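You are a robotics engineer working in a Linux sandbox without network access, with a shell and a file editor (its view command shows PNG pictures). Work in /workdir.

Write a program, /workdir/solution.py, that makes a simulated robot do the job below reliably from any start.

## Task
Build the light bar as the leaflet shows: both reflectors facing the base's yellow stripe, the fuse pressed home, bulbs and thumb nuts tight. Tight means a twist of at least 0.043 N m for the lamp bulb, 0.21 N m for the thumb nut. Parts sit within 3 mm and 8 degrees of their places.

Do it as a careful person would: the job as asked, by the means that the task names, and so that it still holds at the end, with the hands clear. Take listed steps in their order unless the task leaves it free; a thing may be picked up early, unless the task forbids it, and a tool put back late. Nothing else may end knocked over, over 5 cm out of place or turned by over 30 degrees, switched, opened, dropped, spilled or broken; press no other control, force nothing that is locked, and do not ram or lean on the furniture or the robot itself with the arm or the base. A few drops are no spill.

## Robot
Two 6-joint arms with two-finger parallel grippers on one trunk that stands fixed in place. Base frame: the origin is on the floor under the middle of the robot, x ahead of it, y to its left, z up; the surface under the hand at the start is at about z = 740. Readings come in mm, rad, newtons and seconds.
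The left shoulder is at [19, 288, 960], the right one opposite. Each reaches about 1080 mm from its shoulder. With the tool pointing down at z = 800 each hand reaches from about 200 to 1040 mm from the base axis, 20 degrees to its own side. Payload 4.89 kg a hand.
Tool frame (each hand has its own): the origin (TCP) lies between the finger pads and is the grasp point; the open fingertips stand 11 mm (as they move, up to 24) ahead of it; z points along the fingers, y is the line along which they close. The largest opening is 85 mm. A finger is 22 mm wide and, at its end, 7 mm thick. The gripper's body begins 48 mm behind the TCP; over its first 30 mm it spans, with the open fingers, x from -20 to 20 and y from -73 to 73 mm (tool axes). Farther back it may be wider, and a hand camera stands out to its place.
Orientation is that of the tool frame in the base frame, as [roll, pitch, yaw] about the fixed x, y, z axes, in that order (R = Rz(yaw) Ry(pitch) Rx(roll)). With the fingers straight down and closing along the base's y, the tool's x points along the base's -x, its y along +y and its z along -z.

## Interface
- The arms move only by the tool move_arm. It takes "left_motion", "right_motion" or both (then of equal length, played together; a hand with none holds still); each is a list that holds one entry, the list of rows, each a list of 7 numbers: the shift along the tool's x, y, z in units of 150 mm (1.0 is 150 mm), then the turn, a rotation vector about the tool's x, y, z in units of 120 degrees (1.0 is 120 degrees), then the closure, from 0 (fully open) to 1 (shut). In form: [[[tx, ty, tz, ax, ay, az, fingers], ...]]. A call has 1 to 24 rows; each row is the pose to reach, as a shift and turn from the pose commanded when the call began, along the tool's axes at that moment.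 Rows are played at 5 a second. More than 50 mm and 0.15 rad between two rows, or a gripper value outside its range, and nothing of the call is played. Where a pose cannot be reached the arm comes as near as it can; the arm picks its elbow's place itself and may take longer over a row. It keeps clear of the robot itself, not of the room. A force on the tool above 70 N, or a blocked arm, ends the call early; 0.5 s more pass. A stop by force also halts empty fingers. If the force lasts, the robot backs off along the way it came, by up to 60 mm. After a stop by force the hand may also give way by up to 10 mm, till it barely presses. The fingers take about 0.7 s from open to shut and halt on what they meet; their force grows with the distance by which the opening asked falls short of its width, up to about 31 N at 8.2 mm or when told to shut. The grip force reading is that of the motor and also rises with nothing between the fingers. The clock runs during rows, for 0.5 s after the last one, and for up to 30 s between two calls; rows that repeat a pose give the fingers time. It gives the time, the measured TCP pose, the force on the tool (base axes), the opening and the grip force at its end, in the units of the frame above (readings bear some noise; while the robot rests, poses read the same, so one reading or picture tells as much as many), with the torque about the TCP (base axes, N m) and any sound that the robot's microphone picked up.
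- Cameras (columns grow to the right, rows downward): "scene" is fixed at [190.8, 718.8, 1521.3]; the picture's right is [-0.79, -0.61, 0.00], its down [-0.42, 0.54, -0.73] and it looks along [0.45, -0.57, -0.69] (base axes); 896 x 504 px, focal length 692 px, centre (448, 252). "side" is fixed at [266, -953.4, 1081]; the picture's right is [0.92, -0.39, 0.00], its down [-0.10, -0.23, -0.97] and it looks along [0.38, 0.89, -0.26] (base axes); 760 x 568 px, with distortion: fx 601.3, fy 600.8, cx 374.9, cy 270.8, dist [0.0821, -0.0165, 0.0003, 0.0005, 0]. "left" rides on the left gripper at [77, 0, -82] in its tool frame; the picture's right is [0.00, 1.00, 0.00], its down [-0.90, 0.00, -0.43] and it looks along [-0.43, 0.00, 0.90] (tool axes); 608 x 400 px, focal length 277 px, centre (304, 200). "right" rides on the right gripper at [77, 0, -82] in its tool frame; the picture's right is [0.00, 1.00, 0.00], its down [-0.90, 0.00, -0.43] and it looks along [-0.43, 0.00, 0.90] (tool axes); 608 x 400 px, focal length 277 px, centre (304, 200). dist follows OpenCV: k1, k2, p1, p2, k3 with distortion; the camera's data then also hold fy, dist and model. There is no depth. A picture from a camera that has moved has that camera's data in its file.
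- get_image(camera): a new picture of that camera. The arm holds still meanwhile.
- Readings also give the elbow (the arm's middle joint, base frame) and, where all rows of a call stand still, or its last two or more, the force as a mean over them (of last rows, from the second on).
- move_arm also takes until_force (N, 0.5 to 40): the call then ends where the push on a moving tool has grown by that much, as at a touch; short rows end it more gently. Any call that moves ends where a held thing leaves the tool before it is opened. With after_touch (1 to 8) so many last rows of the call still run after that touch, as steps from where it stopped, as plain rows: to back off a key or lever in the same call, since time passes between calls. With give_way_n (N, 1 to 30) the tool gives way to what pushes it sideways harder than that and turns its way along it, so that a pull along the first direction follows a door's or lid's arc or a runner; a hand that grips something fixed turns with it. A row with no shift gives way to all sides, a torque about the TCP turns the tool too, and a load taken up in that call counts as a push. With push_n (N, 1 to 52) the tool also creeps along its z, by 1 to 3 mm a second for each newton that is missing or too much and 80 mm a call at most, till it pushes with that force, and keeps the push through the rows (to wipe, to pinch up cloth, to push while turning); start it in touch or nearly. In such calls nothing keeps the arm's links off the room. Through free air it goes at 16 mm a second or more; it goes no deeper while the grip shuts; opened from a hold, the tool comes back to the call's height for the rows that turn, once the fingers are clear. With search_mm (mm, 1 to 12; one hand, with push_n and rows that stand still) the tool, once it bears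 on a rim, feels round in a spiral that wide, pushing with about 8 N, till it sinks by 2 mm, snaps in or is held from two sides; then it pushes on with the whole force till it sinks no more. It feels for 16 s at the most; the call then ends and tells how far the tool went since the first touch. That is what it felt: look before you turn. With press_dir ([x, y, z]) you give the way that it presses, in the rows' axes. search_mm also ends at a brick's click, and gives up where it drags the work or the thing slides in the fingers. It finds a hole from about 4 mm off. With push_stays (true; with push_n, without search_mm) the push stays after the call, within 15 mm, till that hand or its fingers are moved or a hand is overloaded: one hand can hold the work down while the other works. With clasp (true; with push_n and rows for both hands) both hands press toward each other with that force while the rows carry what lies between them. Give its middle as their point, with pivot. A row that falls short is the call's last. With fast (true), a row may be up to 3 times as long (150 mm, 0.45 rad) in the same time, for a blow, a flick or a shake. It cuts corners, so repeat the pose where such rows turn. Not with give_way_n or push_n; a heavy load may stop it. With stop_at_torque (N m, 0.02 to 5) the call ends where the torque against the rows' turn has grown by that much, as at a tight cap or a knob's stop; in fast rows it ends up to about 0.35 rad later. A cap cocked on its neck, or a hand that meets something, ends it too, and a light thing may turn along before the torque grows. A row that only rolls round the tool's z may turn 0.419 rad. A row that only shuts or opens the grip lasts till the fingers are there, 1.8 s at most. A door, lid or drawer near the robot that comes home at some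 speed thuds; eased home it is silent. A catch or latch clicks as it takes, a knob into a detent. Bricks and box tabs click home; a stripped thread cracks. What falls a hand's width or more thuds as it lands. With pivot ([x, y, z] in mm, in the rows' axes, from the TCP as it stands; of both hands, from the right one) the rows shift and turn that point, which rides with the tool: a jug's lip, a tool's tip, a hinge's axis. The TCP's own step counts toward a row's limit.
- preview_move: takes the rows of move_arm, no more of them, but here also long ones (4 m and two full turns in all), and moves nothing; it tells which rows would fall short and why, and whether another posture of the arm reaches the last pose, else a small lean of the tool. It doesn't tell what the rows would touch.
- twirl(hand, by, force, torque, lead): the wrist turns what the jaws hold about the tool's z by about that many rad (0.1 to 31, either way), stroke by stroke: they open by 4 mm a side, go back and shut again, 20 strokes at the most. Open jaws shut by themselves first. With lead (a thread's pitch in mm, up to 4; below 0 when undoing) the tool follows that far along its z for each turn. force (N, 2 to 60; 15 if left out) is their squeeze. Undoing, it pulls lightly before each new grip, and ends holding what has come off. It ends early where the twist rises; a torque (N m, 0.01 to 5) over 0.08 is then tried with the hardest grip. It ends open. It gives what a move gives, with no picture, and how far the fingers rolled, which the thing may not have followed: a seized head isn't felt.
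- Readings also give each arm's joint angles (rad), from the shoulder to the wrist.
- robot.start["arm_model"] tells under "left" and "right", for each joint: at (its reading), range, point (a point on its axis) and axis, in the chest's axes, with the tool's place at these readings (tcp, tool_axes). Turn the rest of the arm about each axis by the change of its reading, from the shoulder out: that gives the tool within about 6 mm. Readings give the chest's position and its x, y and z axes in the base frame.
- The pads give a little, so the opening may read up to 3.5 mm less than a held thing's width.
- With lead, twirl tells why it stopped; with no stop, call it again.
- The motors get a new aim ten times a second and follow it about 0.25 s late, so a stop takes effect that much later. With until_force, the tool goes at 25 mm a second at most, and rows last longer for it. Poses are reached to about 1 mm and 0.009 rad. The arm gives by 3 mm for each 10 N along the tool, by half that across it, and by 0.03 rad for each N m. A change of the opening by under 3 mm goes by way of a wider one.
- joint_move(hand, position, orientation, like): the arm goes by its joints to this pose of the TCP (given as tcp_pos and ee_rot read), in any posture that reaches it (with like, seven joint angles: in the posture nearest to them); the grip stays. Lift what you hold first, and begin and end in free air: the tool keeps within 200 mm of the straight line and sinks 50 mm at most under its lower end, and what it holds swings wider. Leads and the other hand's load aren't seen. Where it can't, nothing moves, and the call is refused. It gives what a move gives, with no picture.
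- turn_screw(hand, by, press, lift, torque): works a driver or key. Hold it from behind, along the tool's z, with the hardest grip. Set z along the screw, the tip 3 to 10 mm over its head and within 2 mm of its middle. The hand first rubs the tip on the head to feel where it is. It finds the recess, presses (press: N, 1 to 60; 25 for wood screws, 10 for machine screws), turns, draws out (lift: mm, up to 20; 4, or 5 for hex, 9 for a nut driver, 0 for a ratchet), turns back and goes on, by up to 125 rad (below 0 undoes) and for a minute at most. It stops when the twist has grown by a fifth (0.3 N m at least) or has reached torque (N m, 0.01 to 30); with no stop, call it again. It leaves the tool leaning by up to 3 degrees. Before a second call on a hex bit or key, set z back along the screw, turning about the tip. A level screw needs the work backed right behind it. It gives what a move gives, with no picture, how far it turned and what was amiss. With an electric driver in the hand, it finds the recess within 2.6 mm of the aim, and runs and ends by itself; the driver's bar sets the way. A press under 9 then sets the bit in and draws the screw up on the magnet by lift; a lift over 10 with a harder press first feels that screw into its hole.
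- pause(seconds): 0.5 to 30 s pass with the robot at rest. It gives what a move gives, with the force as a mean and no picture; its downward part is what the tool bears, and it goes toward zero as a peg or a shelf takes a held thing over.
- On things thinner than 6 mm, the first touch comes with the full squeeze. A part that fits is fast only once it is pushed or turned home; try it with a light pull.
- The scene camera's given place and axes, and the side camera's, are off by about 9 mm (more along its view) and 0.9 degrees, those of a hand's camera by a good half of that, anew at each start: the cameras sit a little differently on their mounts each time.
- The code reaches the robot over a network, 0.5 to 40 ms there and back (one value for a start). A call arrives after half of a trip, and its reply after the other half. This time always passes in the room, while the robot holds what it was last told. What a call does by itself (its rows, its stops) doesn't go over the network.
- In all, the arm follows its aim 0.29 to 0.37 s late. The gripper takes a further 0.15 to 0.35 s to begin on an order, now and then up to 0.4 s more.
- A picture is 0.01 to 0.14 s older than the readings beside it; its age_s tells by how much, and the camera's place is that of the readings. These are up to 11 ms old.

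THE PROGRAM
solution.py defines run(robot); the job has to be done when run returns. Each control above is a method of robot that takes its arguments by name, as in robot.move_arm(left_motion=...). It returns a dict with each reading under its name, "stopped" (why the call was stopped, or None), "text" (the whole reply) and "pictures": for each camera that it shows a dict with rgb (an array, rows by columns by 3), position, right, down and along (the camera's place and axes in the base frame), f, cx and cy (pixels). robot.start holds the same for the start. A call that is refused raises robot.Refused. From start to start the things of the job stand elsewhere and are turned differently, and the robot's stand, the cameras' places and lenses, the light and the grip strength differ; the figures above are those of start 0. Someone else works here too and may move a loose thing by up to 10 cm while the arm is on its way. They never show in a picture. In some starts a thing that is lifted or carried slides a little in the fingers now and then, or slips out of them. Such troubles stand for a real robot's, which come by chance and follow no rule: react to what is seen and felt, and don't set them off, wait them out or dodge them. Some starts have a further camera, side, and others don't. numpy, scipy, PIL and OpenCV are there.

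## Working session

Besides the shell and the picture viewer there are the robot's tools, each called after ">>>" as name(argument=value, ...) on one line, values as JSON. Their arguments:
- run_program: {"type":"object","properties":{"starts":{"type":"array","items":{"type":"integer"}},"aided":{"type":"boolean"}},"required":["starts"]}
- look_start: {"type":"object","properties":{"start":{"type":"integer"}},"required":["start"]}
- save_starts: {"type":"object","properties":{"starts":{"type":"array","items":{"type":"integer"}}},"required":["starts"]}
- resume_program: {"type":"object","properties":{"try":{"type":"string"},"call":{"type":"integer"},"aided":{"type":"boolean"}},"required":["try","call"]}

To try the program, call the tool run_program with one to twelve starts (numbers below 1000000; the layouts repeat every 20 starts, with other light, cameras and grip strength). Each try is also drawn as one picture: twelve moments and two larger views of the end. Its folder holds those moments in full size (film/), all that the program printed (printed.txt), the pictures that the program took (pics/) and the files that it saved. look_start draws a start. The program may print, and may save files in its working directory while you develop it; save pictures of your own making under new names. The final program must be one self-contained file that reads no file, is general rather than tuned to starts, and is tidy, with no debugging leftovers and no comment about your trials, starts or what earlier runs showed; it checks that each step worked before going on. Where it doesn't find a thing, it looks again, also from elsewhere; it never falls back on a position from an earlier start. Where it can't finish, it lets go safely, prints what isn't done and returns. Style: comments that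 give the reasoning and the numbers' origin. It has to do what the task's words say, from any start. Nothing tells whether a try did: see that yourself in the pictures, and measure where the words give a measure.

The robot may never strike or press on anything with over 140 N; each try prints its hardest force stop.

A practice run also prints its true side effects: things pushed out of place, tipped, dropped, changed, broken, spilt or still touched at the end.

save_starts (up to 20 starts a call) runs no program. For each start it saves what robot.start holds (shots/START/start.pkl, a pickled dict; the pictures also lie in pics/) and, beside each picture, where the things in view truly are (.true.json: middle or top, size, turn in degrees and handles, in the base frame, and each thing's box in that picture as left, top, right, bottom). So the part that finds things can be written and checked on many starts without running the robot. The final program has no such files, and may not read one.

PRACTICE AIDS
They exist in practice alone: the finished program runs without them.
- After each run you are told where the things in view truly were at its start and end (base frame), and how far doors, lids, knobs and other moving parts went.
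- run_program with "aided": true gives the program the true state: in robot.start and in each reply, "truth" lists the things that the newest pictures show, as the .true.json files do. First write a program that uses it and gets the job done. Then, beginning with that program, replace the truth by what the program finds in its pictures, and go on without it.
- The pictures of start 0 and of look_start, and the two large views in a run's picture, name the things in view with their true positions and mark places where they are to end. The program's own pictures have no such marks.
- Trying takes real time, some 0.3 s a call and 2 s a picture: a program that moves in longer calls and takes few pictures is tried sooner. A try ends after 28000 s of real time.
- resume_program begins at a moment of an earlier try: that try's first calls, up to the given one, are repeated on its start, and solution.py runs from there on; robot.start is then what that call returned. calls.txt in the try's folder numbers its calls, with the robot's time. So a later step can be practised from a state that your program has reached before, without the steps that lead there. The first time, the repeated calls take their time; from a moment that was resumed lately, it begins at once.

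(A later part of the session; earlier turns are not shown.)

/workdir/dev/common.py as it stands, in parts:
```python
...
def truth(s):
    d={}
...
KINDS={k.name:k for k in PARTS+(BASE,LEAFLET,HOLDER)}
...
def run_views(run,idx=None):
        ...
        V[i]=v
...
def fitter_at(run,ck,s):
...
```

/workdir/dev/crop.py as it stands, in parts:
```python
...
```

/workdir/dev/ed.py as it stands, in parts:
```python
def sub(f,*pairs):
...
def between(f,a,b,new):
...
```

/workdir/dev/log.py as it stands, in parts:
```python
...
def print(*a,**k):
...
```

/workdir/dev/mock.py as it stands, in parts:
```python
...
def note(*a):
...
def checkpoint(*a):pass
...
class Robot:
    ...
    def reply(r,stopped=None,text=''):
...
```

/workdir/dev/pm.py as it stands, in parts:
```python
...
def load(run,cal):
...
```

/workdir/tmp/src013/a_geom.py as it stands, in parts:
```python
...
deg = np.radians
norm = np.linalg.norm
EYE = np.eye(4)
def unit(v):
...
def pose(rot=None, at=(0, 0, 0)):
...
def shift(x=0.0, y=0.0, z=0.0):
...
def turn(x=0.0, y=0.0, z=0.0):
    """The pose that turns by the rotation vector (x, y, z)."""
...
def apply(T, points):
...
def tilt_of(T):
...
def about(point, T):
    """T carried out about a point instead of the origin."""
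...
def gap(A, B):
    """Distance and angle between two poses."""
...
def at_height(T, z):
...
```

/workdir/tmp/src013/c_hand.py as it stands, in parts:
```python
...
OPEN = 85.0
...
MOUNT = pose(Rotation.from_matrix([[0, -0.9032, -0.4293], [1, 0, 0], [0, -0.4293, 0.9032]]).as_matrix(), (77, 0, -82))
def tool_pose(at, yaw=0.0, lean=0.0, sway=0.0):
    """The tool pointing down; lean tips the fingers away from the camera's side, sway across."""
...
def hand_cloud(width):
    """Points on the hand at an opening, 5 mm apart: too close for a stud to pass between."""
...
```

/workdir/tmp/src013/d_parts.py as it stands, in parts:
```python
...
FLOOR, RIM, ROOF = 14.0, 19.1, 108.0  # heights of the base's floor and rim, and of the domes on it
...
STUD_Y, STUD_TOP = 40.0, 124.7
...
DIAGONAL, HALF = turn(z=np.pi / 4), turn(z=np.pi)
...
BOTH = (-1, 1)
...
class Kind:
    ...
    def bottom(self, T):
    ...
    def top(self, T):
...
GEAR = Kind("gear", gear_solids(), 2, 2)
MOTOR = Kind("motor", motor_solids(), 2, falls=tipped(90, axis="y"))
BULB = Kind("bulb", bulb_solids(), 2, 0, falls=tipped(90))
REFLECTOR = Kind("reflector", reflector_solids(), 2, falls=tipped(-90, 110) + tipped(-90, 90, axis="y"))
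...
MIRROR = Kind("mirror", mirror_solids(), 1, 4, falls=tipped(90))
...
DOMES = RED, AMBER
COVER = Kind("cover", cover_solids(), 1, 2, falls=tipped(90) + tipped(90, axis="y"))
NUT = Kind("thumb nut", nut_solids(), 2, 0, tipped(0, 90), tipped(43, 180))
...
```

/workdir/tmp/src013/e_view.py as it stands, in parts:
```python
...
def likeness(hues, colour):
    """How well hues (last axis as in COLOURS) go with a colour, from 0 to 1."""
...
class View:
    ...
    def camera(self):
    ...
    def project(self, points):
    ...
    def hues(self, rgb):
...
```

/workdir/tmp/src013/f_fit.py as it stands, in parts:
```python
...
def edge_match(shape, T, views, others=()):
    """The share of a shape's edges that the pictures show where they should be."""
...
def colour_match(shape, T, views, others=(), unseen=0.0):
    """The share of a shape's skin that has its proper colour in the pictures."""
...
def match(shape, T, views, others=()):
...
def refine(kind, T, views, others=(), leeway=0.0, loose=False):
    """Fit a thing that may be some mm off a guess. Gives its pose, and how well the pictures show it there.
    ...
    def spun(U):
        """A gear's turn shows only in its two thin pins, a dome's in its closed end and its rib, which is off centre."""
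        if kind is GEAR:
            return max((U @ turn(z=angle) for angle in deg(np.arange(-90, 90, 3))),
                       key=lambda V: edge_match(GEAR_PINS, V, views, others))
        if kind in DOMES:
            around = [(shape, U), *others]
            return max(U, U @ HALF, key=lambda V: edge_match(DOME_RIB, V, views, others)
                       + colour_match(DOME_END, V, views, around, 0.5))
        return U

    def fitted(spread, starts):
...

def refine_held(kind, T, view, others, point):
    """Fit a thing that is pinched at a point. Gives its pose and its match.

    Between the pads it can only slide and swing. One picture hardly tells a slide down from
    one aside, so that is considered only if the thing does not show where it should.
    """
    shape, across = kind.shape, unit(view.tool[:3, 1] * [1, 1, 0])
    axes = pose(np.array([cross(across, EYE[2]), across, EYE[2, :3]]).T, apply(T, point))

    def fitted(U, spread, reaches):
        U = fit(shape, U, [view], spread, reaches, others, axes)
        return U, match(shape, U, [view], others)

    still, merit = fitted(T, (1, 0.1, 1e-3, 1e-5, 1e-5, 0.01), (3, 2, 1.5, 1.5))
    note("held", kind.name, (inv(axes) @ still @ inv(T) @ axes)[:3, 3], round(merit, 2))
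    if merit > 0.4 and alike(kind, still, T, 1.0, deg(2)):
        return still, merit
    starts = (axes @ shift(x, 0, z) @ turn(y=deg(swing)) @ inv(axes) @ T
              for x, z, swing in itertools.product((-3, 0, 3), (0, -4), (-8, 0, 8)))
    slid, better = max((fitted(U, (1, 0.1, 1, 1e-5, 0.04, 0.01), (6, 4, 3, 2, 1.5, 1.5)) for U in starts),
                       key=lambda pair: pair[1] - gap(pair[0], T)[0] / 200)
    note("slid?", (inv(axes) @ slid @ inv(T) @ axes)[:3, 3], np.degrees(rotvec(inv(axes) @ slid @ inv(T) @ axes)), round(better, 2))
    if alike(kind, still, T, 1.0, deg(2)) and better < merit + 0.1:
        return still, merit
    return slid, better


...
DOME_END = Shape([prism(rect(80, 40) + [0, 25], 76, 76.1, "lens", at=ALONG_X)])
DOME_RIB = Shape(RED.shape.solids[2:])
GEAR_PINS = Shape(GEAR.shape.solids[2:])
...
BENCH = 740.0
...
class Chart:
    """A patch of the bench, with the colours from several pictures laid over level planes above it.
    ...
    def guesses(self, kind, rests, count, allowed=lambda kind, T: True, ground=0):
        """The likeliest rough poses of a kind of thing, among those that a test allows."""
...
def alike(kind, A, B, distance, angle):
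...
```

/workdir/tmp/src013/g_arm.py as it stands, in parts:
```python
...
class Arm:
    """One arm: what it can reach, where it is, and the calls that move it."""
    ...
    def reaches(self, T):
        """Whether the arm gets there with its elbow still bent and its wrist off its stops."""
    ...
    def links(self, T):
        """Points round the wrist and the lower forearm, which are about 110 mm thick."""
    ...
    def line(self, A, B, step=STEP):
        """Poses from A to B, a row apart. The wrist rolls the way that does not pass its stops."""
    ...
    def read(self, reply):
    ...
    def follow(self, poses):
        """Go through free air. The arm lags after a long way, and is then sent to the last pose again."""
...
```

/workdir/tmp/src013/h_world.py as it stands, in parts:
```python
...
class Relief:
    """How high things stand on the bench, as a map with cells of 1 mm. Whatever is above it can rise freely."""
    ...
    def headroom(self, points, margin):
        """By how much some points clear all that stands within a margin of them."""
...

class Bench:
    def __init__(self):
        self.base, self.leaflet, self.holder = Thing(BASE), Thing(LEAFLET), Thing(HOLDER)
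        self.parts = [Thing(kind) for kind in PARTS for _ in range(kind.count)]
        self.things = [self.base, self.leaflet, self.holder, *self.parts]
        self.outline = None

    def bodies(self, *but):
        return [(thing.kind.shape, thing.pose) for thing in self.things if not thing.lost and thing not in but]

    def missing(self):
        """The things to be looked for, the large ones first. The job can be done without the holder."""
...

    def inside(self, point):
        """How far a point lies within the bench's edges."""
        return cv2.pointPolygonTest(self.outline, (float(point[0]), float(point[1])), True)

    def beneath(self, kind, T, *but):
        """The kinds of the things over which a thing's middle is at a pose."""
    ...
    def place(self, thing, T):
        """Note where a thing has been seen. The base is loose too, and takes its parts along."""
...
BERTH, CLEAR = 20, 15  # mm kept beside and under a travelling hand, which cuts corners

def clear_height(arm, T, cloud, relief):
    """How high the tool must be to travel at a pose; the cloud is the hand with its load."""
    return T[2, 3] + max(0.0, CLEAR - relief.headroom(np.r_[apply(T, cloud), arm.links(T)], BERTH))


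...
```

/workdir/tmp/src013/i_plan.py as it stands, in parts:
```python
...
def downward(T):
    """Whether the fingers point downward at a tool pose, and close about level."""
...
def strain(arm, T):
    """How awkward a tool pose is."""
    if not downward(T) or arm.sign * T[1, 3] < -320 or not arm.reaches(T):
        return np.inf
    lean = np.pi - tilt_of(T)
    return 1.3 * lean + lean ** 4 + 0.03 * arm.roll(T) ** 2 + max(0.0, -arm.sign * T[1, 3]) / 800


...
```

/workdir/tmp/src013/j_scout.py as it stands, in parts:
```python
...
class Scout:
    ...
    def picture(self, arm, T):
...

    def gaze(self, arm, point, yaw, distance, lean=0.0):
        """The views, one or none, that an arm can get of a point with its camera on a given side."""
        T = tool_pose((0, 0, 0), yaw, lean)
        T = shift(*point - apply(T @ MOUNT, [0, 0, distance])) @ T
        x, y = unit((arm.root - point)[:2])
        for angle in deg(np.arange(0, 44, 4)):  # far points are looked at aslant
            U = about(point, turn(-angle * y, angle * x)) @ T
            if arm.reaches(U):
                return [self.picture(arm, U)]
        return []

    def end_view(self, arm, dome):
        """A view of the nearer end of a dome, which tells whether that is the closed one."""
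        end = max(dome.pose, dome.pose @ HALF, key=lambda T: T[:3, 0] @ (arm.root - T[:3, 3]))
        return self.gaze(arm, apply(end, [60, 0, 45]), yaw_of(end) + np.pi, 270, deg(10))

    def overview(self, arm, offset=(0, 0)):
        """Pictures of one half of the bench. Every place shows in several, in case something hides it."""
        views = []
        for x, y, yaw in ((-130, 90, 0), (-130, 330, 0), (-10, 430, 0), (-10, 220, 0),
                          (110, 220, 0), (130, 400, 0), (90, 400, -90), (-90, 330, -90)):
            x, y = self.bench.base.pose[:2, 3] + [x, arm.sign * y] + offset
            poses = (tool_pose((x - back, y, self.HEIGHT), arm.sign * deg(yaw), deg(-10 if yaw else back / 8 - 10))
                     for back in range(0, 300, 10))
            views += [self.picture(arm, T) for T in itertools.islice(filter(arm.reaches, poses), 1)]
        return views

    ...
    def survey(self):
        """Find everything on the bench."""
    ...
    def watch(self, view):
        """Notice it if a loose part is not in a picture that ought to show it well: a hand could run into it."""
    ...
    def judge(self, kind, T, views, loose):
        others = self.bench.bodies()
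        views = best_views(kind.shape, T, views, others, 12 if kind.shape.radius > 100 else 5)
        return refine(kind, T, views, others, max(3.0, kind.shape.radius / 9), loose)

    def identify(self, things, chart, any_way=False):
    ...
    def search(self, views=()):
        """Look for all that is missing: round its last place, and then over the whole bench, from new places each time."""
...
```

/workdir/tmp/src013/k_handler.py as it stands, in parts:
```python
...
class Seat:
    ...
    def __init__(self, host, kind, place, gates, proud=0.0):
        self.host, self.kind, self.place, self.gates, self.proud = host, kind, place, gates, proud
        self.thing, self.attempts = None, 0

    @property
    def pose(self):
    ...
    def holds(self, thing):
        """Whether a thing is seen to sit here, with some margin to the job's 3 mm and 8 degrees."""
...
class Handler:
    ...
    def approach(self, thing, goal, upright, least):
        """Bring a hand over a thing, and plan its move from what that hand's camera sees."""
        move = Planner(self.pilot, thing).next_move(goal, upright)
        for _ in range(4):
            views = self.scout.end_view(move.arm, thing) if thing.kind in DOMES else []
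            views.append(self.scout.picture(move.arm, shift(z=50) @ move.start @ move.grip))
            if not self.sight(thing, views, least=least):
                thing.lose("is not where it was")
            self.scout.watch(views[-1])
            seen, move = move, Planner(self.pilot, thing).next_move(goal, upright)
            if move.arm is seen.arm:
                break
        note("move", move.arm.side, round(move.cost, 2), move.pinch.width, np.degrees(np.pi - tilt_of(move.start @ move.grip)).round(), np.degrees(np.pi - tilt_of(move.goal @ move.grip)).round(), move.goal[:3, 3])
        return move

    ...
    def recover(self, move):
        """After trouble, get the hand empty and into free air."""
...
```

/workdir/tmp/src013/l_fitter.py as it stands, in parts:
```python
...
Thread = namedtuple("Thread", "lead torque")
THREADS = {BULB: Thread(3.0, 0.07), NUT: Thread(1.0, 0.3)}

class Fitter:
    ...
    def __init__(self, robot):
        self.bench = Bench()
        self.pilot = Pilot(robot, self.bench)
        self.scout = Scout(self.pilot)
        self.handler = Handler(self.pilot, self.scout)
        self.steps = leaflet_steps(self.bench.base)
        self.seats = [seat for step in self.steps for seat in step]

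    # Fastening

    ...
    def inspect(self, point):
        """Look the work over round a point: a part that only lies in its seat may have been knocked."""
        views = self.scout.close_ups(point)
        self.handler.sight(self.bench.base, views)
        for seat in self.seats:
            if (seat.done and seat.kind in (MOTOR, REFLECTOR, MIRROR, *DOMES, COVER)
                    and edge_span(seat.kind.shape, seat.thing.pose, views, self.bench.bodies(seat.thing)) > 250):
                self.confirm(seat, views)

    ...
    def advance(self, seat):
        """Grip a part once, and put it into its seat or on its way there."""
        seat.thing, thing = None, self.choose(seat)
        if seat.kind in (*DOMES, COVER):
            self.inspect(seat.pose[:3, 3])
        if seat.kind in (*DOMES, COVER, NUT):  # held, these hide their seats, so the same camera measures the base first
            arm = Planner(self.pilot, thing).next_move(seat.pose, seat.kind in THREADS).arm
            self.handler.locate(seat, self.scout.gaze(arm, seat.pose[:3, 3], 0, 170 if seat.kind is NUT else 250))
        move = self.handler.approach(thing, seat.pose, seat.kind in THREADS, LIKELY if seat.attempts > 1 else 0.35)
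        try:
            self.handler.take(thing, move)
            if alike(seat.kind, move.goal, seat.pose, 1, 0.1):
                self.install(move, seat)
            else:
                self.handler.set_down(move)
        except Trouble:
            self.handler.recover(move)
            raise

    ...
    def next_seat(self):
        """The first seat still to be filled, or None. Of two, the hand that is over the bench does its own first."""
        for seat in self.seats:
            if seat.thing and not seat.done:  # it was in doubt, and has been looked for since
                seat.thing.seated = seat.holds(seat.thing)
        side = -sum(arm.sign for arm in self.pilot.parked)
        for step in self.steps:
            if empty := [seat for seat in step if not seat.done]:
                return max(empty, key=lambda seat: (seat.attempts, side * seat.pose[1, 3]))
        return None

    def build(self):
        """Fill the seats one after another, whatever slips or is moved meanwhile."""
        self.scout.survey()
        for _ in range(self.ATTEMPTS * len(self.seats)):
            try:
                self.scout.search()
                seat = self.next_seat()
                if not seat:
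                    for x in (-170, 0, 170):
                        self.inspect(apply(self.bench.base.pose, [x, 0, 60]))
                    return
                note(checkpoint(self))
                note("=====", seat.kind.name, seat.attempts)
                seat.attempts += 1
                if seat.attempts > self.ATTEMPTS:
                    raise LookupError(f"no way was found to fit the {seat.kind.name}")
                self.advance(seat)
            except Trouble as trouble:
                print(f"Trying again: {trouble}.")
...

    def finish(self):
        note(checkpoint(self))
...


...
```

```bash
cd /workdir/dev; grep -h "at its end" ../runs/013_*/log.txt | cut -c1-330 | head -3
cat > /tmp/e.py <<'EOF'
from ed import *
sub('h_world.py',
'''    def inside(self, point):
''','''    def ceiling(self):
        """How high a missing thing may reach: one that has fallen may lie on others, but no higher than it was."""
        tops = [thing.kind.top(EYE if thing.pose is None else thing.pose) for thing in self.missing()]
        return max(ALOFT, *tops) if tops else BENCH

    def inside(self, point):
''',
'''class Bench:
''','''ALOFT = BENCH + STUD_TOP  # no part that stands on the bench is taller than the studs


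class Bench:
''')
between('h_world.py','def clear_height',None,'''def clear_height(arm, T, cloud, relief, floor=BENCH):
    """How high the tool must be to travel at a pose; the cloud is the hand with its load."""
    points = np.r_[apply(T, cloud), arm.links(T)]
    return T[2, 3] + max(0.0, CLEAR - relief.headroom(points, BERTH), CLEAR + floor - points[:, 2].min())


def cruise(arm, path, cloud, relief, floor):
    """A path raised over all that is on the way."""
    for _ in range(20):
        # The arm lags by about two rows, so each height is gained that much earlier and kept that much longer.
        heights = np.pad([clear_height(arm, T, cloud, relief, floor) for T in path], 2)
        heights = np.array([max(heights[k:k + 5]) for k in range(len(path))])
        ridge = np.minimum(np.maximum.accumulate(heights), np.maximum.accumulate(heights[::-1])[::-1])
        stations = [at_height(T, z) for T, z in zip(path, ridge)]
        if all(map(arm.reaches, stations)):
            break
        # The higher the hand, the less far it reaches.
        path = [T if arm.reaches(station) else shift(*5 * unit((arm.root - T[:3, 3])[:2])) @ T
                for T, station in zip(path, stations)]
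    return stations


class Pilot:
    """Takes the hands from place to place. One works at a time, while the other waits at its own side."""

    def __init__(self, robot, bench):
        self.bench = bench
        self.arms = [Arm(robot, "left"), Arm(robot, "right")]
        self.parked = set()
        self.caution = 0.0  # mm that are added where the height of things is not known

    def park(self, arm):
        if arm not in self.parked:
            self.fly(arm, tool_pose((420, arm.sign * 560, 1050)))
            self.parked.add(arm)

    def travel(self, arm, goal):
        """Go to a pose, or to as near above it as is safe at speed."""
        self.park(self.arms[arm is self.arms[0]])
        self.parked.discard(arm)
        self.fly(arm, goal)

    def peril(self, arm, stations):
        """How badly a load would fall if it slipped out somewhere on a way: from high up, or near the bench's edge."""
        kind, poses = arm.load.kind, [T @ arm.in_hand for T in stations]
        return sum(kind.bottom(T) - BENCH + max(0.0, 80 + kind.shape.radius - self.bench.inside(T[:3, 3])) for T in poses)

    def course(self, arm, goal, cloud, relief, floor):
        """The stations on the way to a goal."""
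        path = [arm.aim] + arm.line(arm.aim, goal, 30)
        if norm((goal - arm.aim)[:2, 3]) < 60:
            return cruise(arm, path, cloud, relief, floor)
        if not arm.load:  # an empty hand passes over the parts, wherever these may have been moved
            return cruise(arm, path, cloud, relief, max(floor, ALOFT + self.caution))
        # A load stays low, and comes in to its place from the side on which that is possible for longest.
        paths, reach = [path], 80 + arm.load.kind.shape.radius
        for side, axis in itertools.product(BOTH, self.bench.base.pose[:3, :2].T):
            corner = shift(*side * reach * axis) @ goal
            if arm.reaches(corner):
                paths.append([arm.aim] + arm.line(arm.aim, corner, 30) + arm.line(corner, goal, 30))
        return min((cruise(arm, path, cloud, relief, floor) for path in paths), key=lambda way: self.peril(arm, way))

    def fly(self, arm, goal):
        """Go straight up, across and straight down."""
        relief, floor = Relief(self.bench.bodies(arm.load)), self.bench.ceiling()
        floor += self.caution * (floor > BENCH)
        cloud = hand_cloud(round(np.clip(arm.width, 0, OPEN)))
        cloud = np.r_[cloud, apply(arm.in_hand, arm.load.kind.shape.points) if arm.load else hand_cloud(OPEN)]
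        first, last = (at_height(T, clear_height(arm, T, cloud, relief, floor)) for T in (arm.aim, goal))
        poses = arm.line(arm.aim, first, 12)
        while poses[1:] and not arm.reaches(poses[-1]):
            poses.pop()
        for station in poses[-1:] + self.course(arm, goal, cloud, relief, floor) + [last] * bool(arm.reaches(last)):
            poses += arm.line(poses[-1], station)
        try:
            arm.follow(poses)
        except Trouble:
            if "force" in (arm.reply["stopped"] or ""):  # something stands where it was not thought to
                self.caution += 40
                for part in self.bench.parts:
                    part.lost |= not part.seated and part is not arm.load and not part.lost and gap(part.pose, arm.pose)[0] < 300
            raise


''')
sub('i_plan.py',
'''    if not downward(T) or arm.sign * T[1, 3] < -320 or not arm.reaches(T):
''','''    cramped = arm.sign * T[1, 3] < -320 or T[0, 3] - arm.length * T[0, 2] < 300  # by the other arm, or the trunk
    if cramped or not downward(T) or not arm.reaches(T):
''')
between('j_scout.py','    def gaze(','    def end_view','''    def glance(self, arm, poses):
        """The views, one or none, from the first of some poses that an arm reaches."""
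        with suppress(Trouble):
            return [self.picture(arm, T) for T in itertools.islice(filter(arm.reaches, poses), 1)]
        return []

    def gaze(self, arm, point, yaw, distance, lean=0.0):
        """Glance at a point with the camera on a given side of it. Far points are looked at aslant."""
        T = tool_pose((0, 0, 0), yaw, lean)
        T = shift(*point - apply(T @ MOUNT, [0, 0, distance])) @ T
        x, y = unit((arm.root - point)[:2])
        return self.glance(arm, (about(point, turn(-angle * y, angle * x)) @ T for angle in deg(np.arange(0, 44, 4))))

''')
sub('j_scout.py',
'''            poses = (tool_pose((x - back, y, self.HEIGHT), arm.sign * deg(yaw), deg(-10 if yaw else back / 8 - 10))
                     for back in range(0, 300, 10))
            views += [self.picture(arm, T) for T in itertools.islice(filter(arm.reaches, poses), 1)]
''','''            poses = (tool_pose((x - back, y, self.HEIGHT), arm.sign * deg(yaw), deg(-10 if yaw else back / 8 - 10))
                     for back in range(0, 300, 10))
            views += self.glance(arm, poses)
''')
EOF
PYTHONPATH=. python /tmp/e.py; python -c "
from common import *
import types
F=Fitter(types.SimpleNamespace(start=pickle.load(open('/workdir/shots/0/start.pkl','rb'))));print(F.pilot.arms[0].length)
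for s in range(20):
    t=truth(s);c=np.array([x['centre'] for x in t]);print(s,c[:,0].min().round(),c[:,0].max().round(),abs(c[:,1]).max().round(),c[0].round(),end=' | ')
"
```

```text
1222 move_arm right 8 {'until_force': 4} t=2573.2 [817.7, 82.9, 893.6] [3.14, -0.009, 0.154] F [-0.8, 0.5, -0.4] M [0.01, 0.02, 0.02] w 52.1 38.9  right hand out of reach, approached as far as the arm can: row 7 (row 7: joint 3 at its end (1 is at the shoulder); short by 10.0 mm and 0.017 rad) {'right hand out of reach, approach
1225 move_arm right 2  t=2575.4 [816.5, 85.2, 893.1] [3.14, -0.01, 0.162] F [0.4, 0.6, -0.3] M [-0.01, -0.03, 0.01] w 52.1 38.7  right hand out of reach, approached as far as the arm can: row 1 (row 1: joint 3 at its end (1 is at the shoulder); short by 26.0 mm and 0.035 rad) {'right hand out of reach, approached as far as the a
1251 move_arm right 8 {'until_force': 4} t=2627.8 [818.0, 76.9, 895.5] [-3.135, -0.002, -3.014] F [0.4, 0.4, 0.3] M [0.02, 0.0, -0.01] w 52.0 38.7  right hand out of reach, approached as far as the arm can: row 7 (row 7: joint 3 at its end (1 is at the shoulder); short by 17.0 mm and 0.017 rad) {'right hand out of reach, approac
    None
    None
242.02807999999996
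0 483.0 784.0 477.0 [719. -56. 802.] | 1 505.0 930.0 591.0 [ 753. -140.  802.] | 2 544.0 972.0 590.0 [785. -80. 802.] | 3 556.0 937.0 587.0 [802. -97. 802.] | 4 548.0 1002.0 473.0 [800. -25. 802.] | 5 540.0 929.0 565.0 [812.  69. 802.] | 6 509.0 849.0 505.0 [735. -30. 802.] | 7 411.0 827.0 611.0 [ 678. -113.  802.] | 8 578.0 1034.0 478.0 [818.  37. 802.] | 9 447.0 826.0 495.0 [722. -66. 802.] | 10 555.0 962.0 541.0 [ 815. -133.  802.] | 11 453.0 760.0 486.0 [712.  52. 802.] | 12 507.0 845.0 536.0 [749. -15. 802.] | 13 558.0 891.0 589.0 [784. -80. 802.] | 14 546.0 953.0 555.0 [785.  70. 802.] | 15 561.0 996.0 498.0 [736.   2. 802.] | 16 396.0 725.0 667.0 [ 645. -148.  802.] | 17 401.0 851.0 520.0 [652.  25. 802.] | 18 577.0 1009.0 600.0 [785. -80. 802.] | 19 558.0 959.0 564.0 [808. -91. 802.] | 
```

```bash
cd /workdir/runs; grep -c "at its end" 013_*/log.txt | grep -v ":0"; grep -c "robot's body" 013_*/log.txt | grep -v ":0"; f=$(grep -l "at its end" 013_*/log.txt | head -1); grep -B22 -m1 "at its end" $f | cut -c1-200
```

```text
013_start105/log.txt:15
013_start117/log.txt:180
1210 move_arm right 2  t=2548.8 [776.7, -304.0, 852.7] [-3.14, -0.005, -3.119] F [0.3, -0.7, 0.1] M [-0.03, -0.03, 0.03] w 85.6 0.0   
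1211 pause {'seconds': 0.5} 
1212 get_image {'camera': 'right'} {'taken': ''}
## view 296
## sight reflector [-0.05 -0.17 -0.  ] 0.05 0.58
## move right 0.74 52 0.0 0.0 [811.1  -36.66 774.  ]
1213 move_arm right 2  t=2551.4 [776.7, -304.0, 852.7] [-3.14, -0.005, -3.119] F [-0.2, -0.2, 0.4] M [0.0, 0.03, 0.04] w 68.2 0.0   
1214 move_arm right 7  t=2553.6 [775.3, -302.3, 831.0] [-3.14, -0.005, -3.127] F [0.2, -0.8, 0.2] M [-0.01, -0.03, 0.0] w 68.2 0.1   
1215 move_arm right 2 {'until_force': 4} t=2555.4 [776.1, -303.1, 801.5] [-3.134, -0.004, -3.121] F [0.1, -0.7, -0.4] M [-0.01, 0.02, 0.0] w 68.2 0.0   
1216 move_arm right 2  t=2556.5 [776.0, -303.3, 802.3] [-3.134, -0.004, -3.121] F [-0.4, 0.2, -0.4] M [-0.02, -0.03, 0.01] w 68.2 0.1   
1217 move_arm right 2  t=2558.6 [775.5, -303.4, 802.6] [-3.134, -0.004, -3.121] F [-0.4, -0.3, 0.2] M [0.01, 0.0, -0.04] w 52.1 38.4   
## gripped 52.1 52
1218 move_arm right 22  t=2563.8 [805.0, -113.3, 905.0] [-3.138, -0.004, -0.911] F [0.7, 0.2, 0.4] M [-0.02, 0.03, -0.02] w 52.1 38.2   
#T lamp reflector (802.0, -109.0, 872.0) -142.0 0 (842.0, 902.0)
1219 move_arm right 9  t=2566.3 [817.2, -37.1, 916.9] [3.14, 0.007, -0.005] F [-0.9, 0.0, -0.7] M [0.0, 0.01, 0.0] w 52.1 38.4   
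#T lamp reflector (812.0, -37.0, 885.0) -90.0 1 (854.0, 915.0)
1220 pause {'seconds': 0.5} 
1221 get_image {'camera': 'right'} {'taken': ''}
## view 297
## held reflector [ 0.5   0.04 -0.  ] 0.64
## sight base [-0.83 -0.15 -0.  ] 0.04 0.66
## sight gear [ 0.15 -1.52  0.  ] 47.74 0.31
1222 move_arm right 8 {'until_force': 4} t=2573.2 [817.7, 82.9, 893.6] [3.14, -0.009, 0.154] F [-0.8, 0.5, -0.4] M [0.01, 0.02, 0.02] w 52.1 38.9  right hand out of reach, approached as far as the arm
```

```bash
cd /workdir/runs; python - <<'EOF'
import glob,re,collections,numpy as np
D=collections.defaultdict(list)
for f in sorted(glob.glob('01[03]_*/log.txt')):
    L=open(f).read().split('\n');seen=set()
    for i,l in enumerate(L):
        m=re.match(r'## (SEATED|CHECKED) (.*) (True|False) \[(.*)\] (\S+)',l)
        if m:
            merit=float(L[i-1].split()[-1]);p=np.array(m[4].split(),float);k=(m[1],m[2],round(merit,1))
            if m[1]=='CHECKED' and k in seen: continue
            seen.add(k);D[m[1],m[2]].append((merit,np.hypot(*p[:2]).round(1),f[9:-8]))
for k in sorted(D): print(k,len(D[k]),'median',np.median([x[0] for x in D[k]]),'low',[(a,c) for a,b,c in sorted(D[k])[:4]],'far',[(float(b),c) for a,b,c in sorted(D[k],key=lambda x:-x[1])[:3]])
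EOF
```

```text
('CHECKED', 'amber dome') 14 median 0.63 low [(0.23, '103'), (0.42, '100'), (0.55, '114'), (0.55, '113')] far [(1.3, '100'), (1.1, '115'), (0.8, '100')]
('CHECKED', 'cover') 10 median 0.58 low [(0.52, '102'), (0.52, '105'), (0.52, '115'), (0.56, '105')] far [(2.1, '115'), (1.2, '105'), (1.2, '105')]
('CHECKED', 'mirror') 16 median 0.625 low [(0.27, '102'), (0.52, '114'), (0.58, '102'), (0.58, '103')] far [(0.8, '116'), (0.7, '116'), (0.6, '102')]
('CHECKED', 'motor') 29 median 0.5 low [(0.01, '104'), (0.22, '104'), (0.24, '102'), (0.25, '112')] far [(0.8, '100'), (0.8, '114'), (0.7, '103')]
('CHECKED', 'red dome') 25 median 0.53 low [(0.11, '104'), (0.28, '103'), (0.32, '114'), (0.36, '100')] far [(1.5, '103'), (1.3, '100'), (1.1, '116')]
('CHECKED', 'reflector') 18 median 0.49 low [(0.0, '104'), (0.24, '102'), (0.41, '113'), (0.43, '104')] far [(1.1, '100'), (0.9, '112'), (0.8, '102')]
('SEATED', 'amber dome') 20 median 0.62 low [(0.42, '103'), (0.53, '114'), (0.54, '21'), (0.54, '23')] far [(2.0, '103'), (1.7, '112'), (1.2, '23')]
('SEATED', 'bulb') 42 median 0.61 low [(0.53, '23'), (0.55, '31'), (0.55, '21'), (0.57, '103')] far [(0.4, '115'), (0.3, '21'), (0.3, '23')]
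('SEATED', 'bush') 46 median 0.6 low [(0.53, '114'), (0.53, '21'), (0.55, '23'), (0.57, '27')] far [(1.0, '28'), (0.9, '101'), (0.8, '102')]
('SEATED', 'cover') 17 median 0.59 low [(0.45, '112'), (0.46, '102'), (0.57, '115'), (0.58, '25')] far [(1.2, '26'), (1.1, '115'), (0.9, '23')]
('SEATED', 'fuse') 17 median 0.6 low [(0.37, '28'), (0.43, '23'), (0.54, '100'), (0.54, '20')] far [(1.7, '102'), (1.5, '104'), (1.3, '113')]
('SEATED', 'gear') 45 median 0.57 low [(0.3, '105'), (0.53, '27'), (0.54, '101'), (0.54, '22')] far [(1.1, '21'), (0.9, '102'), (0.8, '24')]
('SEATED', 'mirror') 18 median 0.52 low [(0.41, '21'), (0.44, '26'), (0.45, '31'), (0.46, '27')] far [(0.8, '116'), (0.7, '30'), (0.6, '20')]
('SEATED', 'motor') 42 median 0.53 low [(0.44, '104'), (0.45, '24'), (0.45, '116'), (0.46, '23')] far [(1.6, '100'), (1.2, '103'), (1.0, '102')]
('SEATED', 'red dome') 19 median 0.64 low [(0.55, '100'), (0.57, '31'), (0.58, '26'), (0.59, '115')] far [(1.1, '26'), (1.0, '23'), (0.8, '25')]
('SEATED', 'reflector') 38 median 0.46499999999999997 low [(0.31, '23'), (0.35, '21'), (0.35, '22'), (0.35, '100')] far [(1.0, '21'), (1.0, '22'), (0.8, '28')]
('SEATED', 'thumb nut') 39 median 0.52 low [(0.26, '103'), (0.29, '104'), (0.39, '100'), (0.4, '103')] far [(1.5, '102'), (1.3, '31'), (1.3, '102')]
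```

```bash
cd /workdir/dev; cat > /tmp/e.py <<'EOF'
from ed import *
sub('f_fit.py',
'''        """A gear's turn shows only in its two thin pins, a dome's in its closed end and its rib, which is off centre."""
        if kind is GEAR:
            return max((U @ turn(z=angle) for angle in deg(np.arange(-90, 90, 3))),
                       key=lambda V: edge_match(GEAR_PINS, V, views, others))
        if kind in DOMES:
            around = [(shape, U), *others]
            return max(U, U @ HALF, key=lambda V: edge_match(DOME_RIB, V, views, others)
                       + colour_match(DOME_END, V, views, around, 0.5))
        return U
''','''        """A gear's turn shows only in its two thin pins."""
        if kind is not GEAR:
            return U
        return max((U @ turn(z=angle) for angle in deg(np.arange(-90, 90, 3))),
                   key=lambda V: edge_match(GEAR_PINS, V, views, others))
''',
'''def refine_held(''','''def right_way_round(kind, T, views, others):
    """A dome's ends differ only in that one is closed, and in that the rib is off centre. Other poses stay as they are."""
    if kind not in DOMES:
        return T
    return max(T, T @ HALF, key=lambda U: edge_match(DOME_RIB, U, views, others)
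               + colour_match(DOME_END, U, views, [(kind.shape, T), *others], 0.5))


def refine_held(''')
sub('j_scout.py',
'''        return refine(kind, T, views, others, max(3.0, kind.shape.radius / 9), loose)
''','''        T, merit = refine(kind, T, views, others, max(3.0, kind.shape.radius / 9), loose)
        return right_way_round(kind, T, views, others), merit
''')
sub('k_handler.py',
'''            self.scout.watch(views[-1])
''','''            thing.pose = right_way_round(thing.kind, thing.pose, views, self.bench.bodies(thing))
            self.scout.watch(views[-1])
''',
'''        self.thing, self.attempts = None, 0
''','''        self.thing, self.attempts = None, 0
        self.proven = False  # whether its part was in doubt, and was found here all the same
''')
sub('l_fitter.py',
'''            if (seat.done and seat.kind in (MOTOR, REFLECTOR, MIRROR, *DOMES, COVER)
''','''            if (seat.done and not seat.proven and seat.kind in (MOTOR, REFLECTOR, MIRROR, *DOMES, COVER)
''',
'''THREADS = {BULB: Thread(3.0, 0.07), NUT: Thread(1.0, 0.3)}''','''THREADS = {BULB: Thread(3.0, 0.075), NUT: Thread(1.0, 0.32)}''',
'''                seat.thing.seated = seat.holds(seat.thing)
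''','''                seat.thing.seated = seat.proven = seat.holds(seat.thing)
''')
between('l_fitter.py','    def build(self)','    def finish','''    def build(self):
        """Fill the seats one after another, whatever slips or is moved meanwhile."""
        self.scout.survey()
        while seat := self.next_seat():
            note(checkpoint(self))
            note("=====", seat.kind.name, seat.attempts)
            seat.attempts += 1
            if seat.attempts > self.ATTEMPTS:
                raise LookupError(f"no way was found to fit the {seat.kind.name}")
            try:
                self.advance(seat)
            except Trouble as trouble:
                print(f"Trying again: {trouble}.")
            self.scout.search()

''')
sub('l_fitter.py',
'''        if seat.kind in (*DOMES, COVER):
            self.inspect(seat.pose[:3, 3])
''','''        if self.shaken and seat.kind in (*DOMES, COVER):  # the last chance before the work is covered
            self.inspect(seat.pose[:3, 3])
''',
'''        except Trouble:
            self.handler.recover(move)
''','''        except Trouble:
            self.shaken = True
            self.handler.recover(move)
''',
'''        self.seats = [seat for step in self.steps for seat in step]
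''','''        self.seats = [seat for step in self.steps for seat in step]
        self.shaken = False  # whether a part may have struck the work
''')
EOF
PYTHONPATH=. python /tmp/e.py; python build.py; sed -n 70,140p mock.py
```

```text
2090 lines
            if want>r.w[h]: r.drop(h);r.w[h]=want
        else:
            if want<r.w[h]-1:
                c=[(norm(apply(inv(r.real(h))@T,p.point)-[0,0,tip_of(p.width)-4])+60*(1-abs((inv(r.real(h))@T@turn(z=p.yaw))[1,1])),w,p,T) for w in W if w.kind in PINCHES for p in PINCHES[w.kind] for T in twins(w.kind,w.pose,24) if want<p.width<r.w[h]]
                d,w,p,T=min(c,key=lambda x:x[0],default=(99,0,0,0))
                if d<13: G=inv(r.real(h))@w.pose;G[1,3]-=apply(inv(r.real(h))@T,p.point)[1];r.load[h]=w,G;want=p.width
            r.w[h]=want
        return r.reply()
    def twirl(r,hand,by,force,lead,torque=None):
        w=r.load[hand][0];x=seat_of(w);assert x and support(w)<1;w.fast=True;r.drop(hand);r.w[hand]+=9;r.T[hand]=shift(z=-x.proud)@r.T[hand];r.t+=100
        return {**r.reply('the twist at the wrist rose to the torque asked for'),'fingers rolled':x.proud/lead*6.28}
def nearest(kind,T,d,a):
    c=[w for w in W if w.kind is kind and alike(kind,w.pose,T,d,a)]
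    return (min(twins(kind,c[0].pose,360),key=lambda U:gap(U,T)[1]),.65) if c else (T,.1)
def refine(kind,T,views,others=(),leeway=0.,loose=False): return nearest(kind,T,leeway+2.5,.3) if views else (T,0.)
def refine_held(kind,T,view,others,point,*a): return nearest(kind,T,8,.3)
def fit(shape,T,*a,**k): return T
def edge_match(*a): return .6
def fit_mounting(v,b): return b
def best_views(shape,T,views,*a): return views
Scout.spot_base=lambda *a:B.pose
class Chart:
    def __init__(c,views,low,high,cell=2): c.views,c.low,c.high=views,low,high
    def outline(c): return np.float32(B.pose[:2,3]+[[-380,-750],[450,-750],[450,750],[-380,750]])
    def guesses(c,kind,rests,count,allowed,ground=0):
        return [w.pose for w in W if w.kind is kind and np.all(w.pose[:2,3]>c.low) and np.all(w.pose[:2,3]<c.high) and abs(kind.bottom(w.pose)-BENCH-ground)<7 and (kind is FUSE or any(abs(tilt_of(kind.rests[k])-tilt_of(w.pose))<.2 for k in rests)) and allowed(kind,w.pose)]
r=Robot();t0=time.time();run(r)
print('calls',r.n,'sim',round(r.t),'cpu',round(time.time()-t0),'unseated',[w.kind.name for w in W if w.kind in PARTS and not(seat_of(w) and seat_of(w).host is B and abs(support(w))<1)])
```

```bash
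cd /workdir/dev; cat > sw.py <<'EOF'
class Swarm:
    """Finds a fallen thing, which may lean any way, by scoring many poses roughly and varying the best."""

    def __init__(self, kind, views, relief):
        self.kind, self.views, self.relief = kind, views, relief
        self.random = np.random.default_rng(0)
        share = kind.shape.length * kind.shape.weight
        self.index = self.random.choice(len(share), 200, p=share / share.sum())
        self.colours, self.paint = np.unique(kind.shape.colours[kind.shape.skin[2][:80]], return_inverse=True)
        self.tints = [np.dstack([likeness(view.hues(view.rgb), colour) * view.free for colour in self.colours])
                      for view in views]

    @staticmethod
    def grain(view, blur):
        """For each pixel how clear an edge is near it, as a complex number with twice the edge's angle."""
        slopes = sum(factor * cv2.Sobel(view.rgb, cv2.CV_32F, *order) / 4 for factor, order in ((1, (1, 0)), (1j, (0, 1))))
        doubled = -np.sum(slopes ** 2, 2) / (np.sum(abs(slopes) ** 2, 2) + 20.0 ** 2) * view.free
        doubled = (cv2.GaussianBlur(doubled.real, (0, 0), blur) + 1j * cv2.GaussianBlur(doubled.imag, (0, 0), blur)) * blur
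        return doubled / np.maximum(abs(doubled), 1)

    def score(self, rots, places, grains):
        """Lower poses, given for the thing's middle, onto what is beneath them. Gives how well they match."""
        shape, index = self.kind.shape, self.index

        def turned(vectors):
            return np.float32(vectors) @ np.float32(rots).transpose(0, 2, 1)

        edges, skin = turned(shape.points[index] - shape.middle), turned(shape.skin[0][:80] - shape.middle)
        cells = self.relief.cells((edges + places[:, None]).reshape(-1, 3))
        places[:, 2] = np.max(self.relief.maps[0][cells].reshape(len(rots), -1) - edges[..., 2], 1)
        edges, skin = edges + np.float32(places[:, None]), skin + np.float32(places[:, None])
        tangents, outward = turned(shape.tangents[index]), turned(shape.skin[1][:80])
        normals = [turned(n[index]) for n in shape.normals]
        found, sought = np.zeros((2, len(rots))), np.ones((2, len(rots)))
        for view, grain, tint in zip(self.views, grains, self.tints):
            def at(pixels):
                return tuple(np.clip(pixels[..., k] + 0.5, 0, grain.shape[1 - k] - 1).astype(int) for k in (1, 0))
            eye, pixels = np.float32(view.camera[:3, 3]), view.project(edges)
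            first, second = (np.einsum("nmi,nmi->nm", n, eye - edges) > 0 for n in normals)
            shown = (first != second) | (first & shape.crease[index]), np.einsum("nmi,nmi->nm", outward, eye - skin) > 0
            along = (view.project(edges + tangents) - pixels) @ [1, -1j]
            values = (grain[at(pixels)] * (along / (abs(along) + 1e-6)) ** 2).real, tint[(*at(view.project(skin)), self.paint)]
            found += [np.sum(a * b, 1) for a, b in zip(shown, values)]
            sought += [a.sum(1) for a in shown]
        edge, colour = found / sought
        return (edge + 0.15) * colour

    def poses(self, seeds, count=4, size=3000):
        """The likeliest poses round some seed poses."""
        kind, random = self.kind, self.random
        rests = np.array(kind.rests)[random.integers(len(kind.rests), size=size), :3, :3]
        rots = (Rotation.from_rotvec(random.normal(size=(size, 3)) * random.choice([0.1, 0.3, 3], (size, 1)))
                * Rotation.from_rotvec(np.outer(random.uniform(0, 2 * np.pi, size), [0, 0, 1]))).as_matrix() @ rests
        places = random.choice([apply(T, kind.shape.middle) for T in seeds], size)
        places += random.normal(0, kind.shape.radius / 5, (size, 3))
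        for blur, keep, stride in ((6, 120, 0.25), (4, 60, 0.15), (2.5, 40, 0.08), (1.5, 24, 0.04)):
            grains = [self.grain(view, blur) for view in self.views]
            scores = self.score(rots, places, grains)
            best = np.argsort(-scores)[:keep]
            rots, places, scores = rots[best], places[best], scores[best]
            for _ in range(20):
                steps = random.normal(size=(2, keep, 3)) * stride * random.uniform(0.2, 1, (keep, 1))
                trial = Rotation.from_rotvec(steps[0]).as_matrix() @ rots, places + steps[1] * kind.shape.radius / 2
                merits = self.score(*trial, grains)
                better = merits > scores
                rots[better], places[better], scores[better] = trial[0][better], trial[1][better], merits[better]
        poses = []
        for k in np.argsort(-scores):
            T = pose(rots[k], places[k]) @ shift(*-kind.shape.middle)
            if not any(alike(kind, T, U, 8, deg(20)) for U in poses):
                poses.append(T)
        return poses[:count]
EOF
cat > t11.py <<'EOF'
# the general finder on the recorded falls
from common import *
import time,types
if 'Swarm' not in globals(): exec(open('/workdir/dev/sw.py').read())
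def note(*a):pass
Fs=pickle.load(open('/workdir/tmp/falls.pkl','rb'));cv2.setNumThreads(1)
def setup(n):
    f=Fs[n];V=list(run_views(f['run'],f['views']).values());K=KINDS[f['kind']]
    ck=sorted(int(re.findall(r'ck(\d+)',p)[0]) for p in glob.glob(f"/workdir/runs/{f['run']}/ck*.pkl"))[0]
    F=fitter_at(f['run'],ck,int(f['run'].split('start')[1]))
    for t,(name,T,lost,seated) in zip(F.bench.things,V[0].log['things']): t.pose,t.lost,t.seated=T,lost,seated
    return f,V,K,F,F.bench.things[f['n']]
def err(K,T,f):
    c,yaw,tilt,(lo,hi)=f['truth'];P=apply(T,K.shape.corners)
    return f"d{norm(apply(T,K.shape.middle)[:2]-c[:2]):.0f} z{P[:,2].min()-lo:.0f}/{P[:,2].max()-hi:.0f} t{np.degrees(tilt_of(T)):.0f}"
if __name__=='__main__':
  for n in map(int,sys.argv[1:]):
    f,V,K,F,t=setup(n);S=F.scout;t0=time.time()
    chart=Chart(V,t.pose[:2,3]-220,t.pose[:2,3]+220)
    seeds=chart.guesses(K,range(len(K.rests)),6,lambda k,T:k not in F.bench.beneath(k,T),FLOOR);t1=time.time()
    P=Swarm(K,V,Relief(F.bench.bodies())).poses(seeds);t2=time.time()
    R=[S.judge(K,T,V,True) for T in P]
    print(n,K.name,'tilt',f['truth'][2],'seeds',[round(norm(apply(T,K.shape.middle)[:2]-f['truth'][0][:2])) for T in seeds],'|',' | '.join(f'{err(K,T,f)} > {err(K,U,f)} {m:.2f}' for T,(U,m) in list(zip(P,R))[:3]),f'{t1-t0:.0f}+{t2-t1:.0f}+{time.time()-t2:.0f}s',flush=True)
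EOF
python t11.py 14 21 23 39 56 5 64 & python t11.py 29 85 58 68 76 45 8 > /tmp/o2; wait; cat /tmp/o2
```

```text
    None
    None
14 red dome tilt 16.0 seeds [1, 1, 5, 5, 12, 12] | d0 z-1/-13 t16 > d1 z-1/-13 t16 0.61 0+2+1s
    None
    None
21 red dome tilt 9.0 seeds [5, 5, 11, 13, 19, 14] | d3 z-1/-9 t8 > d1 z-1/-10 t10 0.60 | d4 z-1/8 t14 > d1 z-1/-10 t10 0.58 | d2 z5/-5 t5 > d1 z-1/-10 t10 0.58 0+2+5s
    None
    None
23 amber dome tilt 90.0 seeds [11, 11, 15, 12, 13, 22] | d5 z2/18 t95 > d1 z-1/-1 t90 0.55 | d12 z-3/26 t65 > d12 z-3/26 t65 0.12 | d24 z14/4 t7 > d23 z19/7 t6 0.16 0+2+4s
    None
    None
39 amber dome tilt 9.0 seeds [3, 2, 6, 5, 4, 8] | d1 z-1/-11 t9 > d0 z-1/-11 t9 0.59 | d0 z-0/-8 t10 > d0 z-0/-11 t9 0.55 0+2+3s
    None
    None
56 red dome tilt 15.0 seeds [3, 1, 8, 8, 8, 8] | d2 z-0/-14 t15 > d1 z-0/-13 t15 0.64 | d1 z-1/-12 t14 > d1 z-0/-13 t15 0.55 0+2+3s
    None
    None
5 mirror tilt 74.0 seeds [223, 230, 163, 163, 237, 243] | d161 z1/-7 t83 > d160 z1/-7 t83 0.30 | d160 z-3/-6 t102 > d160 z-3/-6 t102 0.22 | d156 z-1/5 t70 > d156 z-1/5 t70 0.16 0+2+1s
    None
    None
64 mirror tilt 94.0 seeds [308, 308, 310, 299, 301, 319] | d313 z4/32 t127 > d314 z4/32 t127 0.24 | d321 z0/16 t109 > d322 z0/16 t109 0.30 | d317 z5/25 t114 > d317 z5/25 t114 0.28 0+2+1s
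    None
    None
29 reflector tilt 124.0 seeds [346, 89, 89, 89, 89, 89] | d107 z43/44 t77 > d107 z43/44 t77 0.11 | d76 z60/57 t78 > d76 z60/57 t78 0.10 | d77 z69/68 t118 > d76 z69/68 t118 0.11 3+2+2s
    None
    None
85 reflector tilt 0.0 seeds [276, 276, 297, 297, 277, 263] | d257 z-67/-55 t73 > d257 z-67/-55 t73 0.10 | d263 z-54/-50 t174 > d262 z-54/-50 t174 0.14 | d263 z-67/-55 t74 > d264 z-67/-55 t74 0.10 3+2+1s
    None
    None
58 motor tilt 64.0 seeds [181, 146, 169, 171, 54, 183] | d184 z107/93 t113 > d183 z107/93 t113 0.16 | d183 z76/73 t87 > d181 z76/73 t87 0.09 | d188 z84/68 t97 > d188 z84/68 t97 0.17 1+2+0s
    None
    None
68 motor tilt 90.0 seeds [265, 261, 266, 289, 266, 16] | d4 z18/-21 t28 > d4 z18/-21 t28 0.17 | d12 z18/-17 t44 > d11 z18/-17 t44 0.14 | d11 z18/-18 t133 > d10 z18/-18 t133 0.17 1+2+2s
    None
    None
76 motor tilt 33.0 seeds [122, 125, 132, 130, 133, 145] | d146 z32/43 t57 > d146 z32/43 t57 0.06 | d151 z30/40 t58 > d151 z30/40 t58 0.05 | d139 z30/46 t110 > d139 z30/46 t110 0.06 1+2+1s
    None
    None
45 gear tilt 43.0 seeds [36, 36, 36, 36, 2, 2] | d1 z7/-15 t42 > d0 z8/-14 t43 0.61 | d2 z7/-18 t35 > d1 z8/-15 t41 0.46 | d5 z8/-10 t131 > d5 z8/-14 t137 0.60 0+2+6s
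    None
    None
8 bush tilt 24.0 seeds [2, 225, 211, 174, 261, 198] | d3 z11/-3 t3 > d3 z6/-4 t10 0.40 0+2+0s
```

```bash
cd /workdir/dev; ls -la sw.py t11.py; grep -c "def peril" ../src/h_world.py; sed -i 's/^def note(\*a): print(.   .,\*a)/def note(*a):\n    if a[0] is not None and os.environ.get("NOTES","1")=="1": print("   ",*a)/' common.py
python - <<'EOF'
from t11 import *
for n,f in enumerate(Fs):
    if not f['truth'] or f['truth'][3][0]<700: continue
    L=pickle.load(open(f"/workdir/runs/{f['run']}/views.pkl",'rb'))[f['views'][0]];T=L['things'][f['n']][1];K=KINDS[f['kind']]
    print(n,K.name[:5],round(norm(apply(T,K.shape.middle)[:2]-f['truth'][0][:2])),'*'*(f['found'] is None),end=' | ')
EOF
```

```text
-rw-r--r-- 1 agent agent 4723 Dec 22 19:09 sw.py
-rw-r--r-- 1 agent agent 1523 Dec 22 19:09 t11.py
1
0 bush 0  | 1 bush 62  | 3 bulb 98  | 4 refle 6  | 5 mirro 55 * | 7 bush 20  | 8 bush 61  | 9 gear 86  | 10 motor 22  | 11 bulb 355  | 12 refle 24  | 13 refle 97  | 14 red d 46 * | 15 bush 74  | 16 gear 86  | 17 motor 102  | 18 bulb 72  | 19 bulb 61 * | 21 red d 46 * | 22 amber 2  | 23 amber 42 * | 24 cover 65  | 26 gear 154  | 27 motor 57  | 28 bulb 60  | 29 refle 91 * | 31 bush 94  | 32 bush 62  | 33 gear 30  | 34 motor 55  | 35 bulb 99  | 36 refle 63  | 37 mirro 100 * | 38 red d 94  | 39 amber 71 * | 40 cover 120  | 42 bush 100  | 43 bush 87  | 44 gear 101  | 45 gear 33 * | 46 motor 67  | 47 bulb 87 * | 49 red d 110  | 50 amber 232  | 51 thumb 90  | 52 gear 73  | 53 motor 82  | 54 refle 121 * | 55 refle 404  | 56 red d 56 * | 57 bush 72  | 58 motor 12 * | 59 motor 272  | 60 bulb 64  | 61 refle 133  | 62 refle 219  | 64 mirro 104 * | 65 red d 58  | 66 bush 3  | 67 bush 80  | 68 motor 72 * | 69 bulb 4 * | 70 refle 59 * | 71 amber 12  | 74 bush 28  | 75 bush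 56  | 76 motor 51 * | 77 bulb 55  | 79 mirro 43  | 80 bush 80  | 81 gear 36  | 82 motor 102  | 83 motor 79  | 84 bulb 121  | 85 refle 57 * | 87 mirro 1  | 89 bush 22  | 90 gear 32  | 92 bulb 91  | 93 refle 132  | 
```

```bash
cd /workdir/dev; python - <<'EOF'
s=open('sw.py').read()
s=s.replace('''places = random.choice([apply(T, kind.shape.middle) for T in seeds], size)
        places += random.normal(0, kind.shape.radius / 5, (size, 3))''','''places = random.choice([apply(T, kind.shape.middle) for T in seeds], size)
        places += random.normal(size=(size, 3)) * random.choice([kind.shape.radius / 5, 40], (size, 1))''').replace('size=3000','size=8000')
open('sw.py','w').write(s)
s=open('t11.py').read()
s=s.replace("lambda k,T:k not in F.bench.beneath(k,T),FLOOR)","lambda k,T:k not in F.bench.beneath(k,T) and norm((T-t.pose)[:2,3])<140,FLOOR)+[t.pose]*3")
open('t11.py','w').write(s)
EOF
python t11.py 5 64 29 85 54 > /tmp/o1 & python t11.py 58 68 76 8 44 > /tmp/o2; wait; cat /tmp/o1 /tmp/o2
```

```text
5 mirror tilt 74.0 seeds [163, 200, 3, 3, 170, 172, 55, 55, 55] | d160 z3/-9 t87 > d159 z3/-9 t87 0.29 | d160 z-6/-5 t106 > d159 z-6/-5 t106 0.26 | d3 z1/-4 t101 > d1 z0/-0 t106 0.45 0+3+1s
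64 mirror tilt 94.0 seeds [178, 265, 174, 208, 206, 251, 104, 104, 104] | d89 z8/6 t96 > d89 z8/6 t96 0.25 | d91 z7/0 t91 > d91 z7/0 t91 0.26 | d89 z8/1 t89 > d89 z8/1 t89 0.27 0+3+1s
29 reflector tilt 124.0 seeds [89, 89, 89, 89, 89, 89, 91, 91, 91] | d1 z15/2 t126 > d1 z17/-2 t123 0.51 | d15 z16/17 t143 > d15 z16/17 t143 0.13 | d32 z29/47 t29 > d32 z29/47 t29 0.12 4+3+2s
85 reflector tilt 0.0 seeds [34, 117, 139, 33, 21, 112, 57, 57, 57] | d101 z-15/-40 t97 > d105 z-25/-45 t99 0.16 | d98 z-1/-25 t82 > d97 z-1/-25 t82 0.15 | d103 z-4/-22 t89 > d102 z-4/-22 t89 0.17 3+3+3s
54 reflector tilt 98.0 seeds [119, 119, 120, 119, 120, 119, 121, 121, 121] | d63 z21/22 t67 > d63 z21/22 t67 0.14 | d30 z14/31 t25 > d30 z14/31 t25 0.14 | d19 z8/7 t105 > d19 z8/7 t105 0.16 3+3+1s
58 motor tilt 64.0 seeds [54, 23, 56, 31, 84, 35, 12, 12, 12] | d2 z3/-9 t68 > d1 z1/-10 t62 0.51 | d21 z-1/1 t44 > d22 z-1/1 t44 0.17 | d7 z2/9 t36 > d7 z2/9 t36 0.23 1+3+1s
68 motor tilt 90.0 seeds [16, 16, 16, 16, 106, 137, 72, 72, 72] | d1 z-0/0 t90 > d1 z-0/0 t90 0.71 | d3 z19/-22 t24 > d3 z19/-22 t24 0.17 | d7 z18/-18 t45 > d6 z18/-18 t45 0.14 1+3+2s
76 motor tilt 33.0 seeds [51, 24, 48, 19, 37, 34, 51, 51, 51] | d2 z-0/0 t38 > d1 z-0/-4 t34 0.58 | d1 z-1/-3 t46 > d1 z-0/-4 t33 0.58 | d2 z-0/-1 t59 > d2 z-0/-1 t59 0.25 1+3+2s
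8 bush tilt 24.0 seeds [2, 22, 178, 27, 171, 29, 61, 61, 61] | d3 z10/-4 t4 > d3 z6/-5 t9 0.40 0+3+0s
44 gear tilt 163.0 seeds [2, 2, 2, 2, 38, 39, 101, 101, 101] | d2 z8/4 t17 > d2 z8/5 t17 0.44 | d2 z8/2 t16 > d2 z8/4 t16 0.44 | d2 z8/-1 t15 > d2 z8/4 t15 0.44 0+2+5s
```

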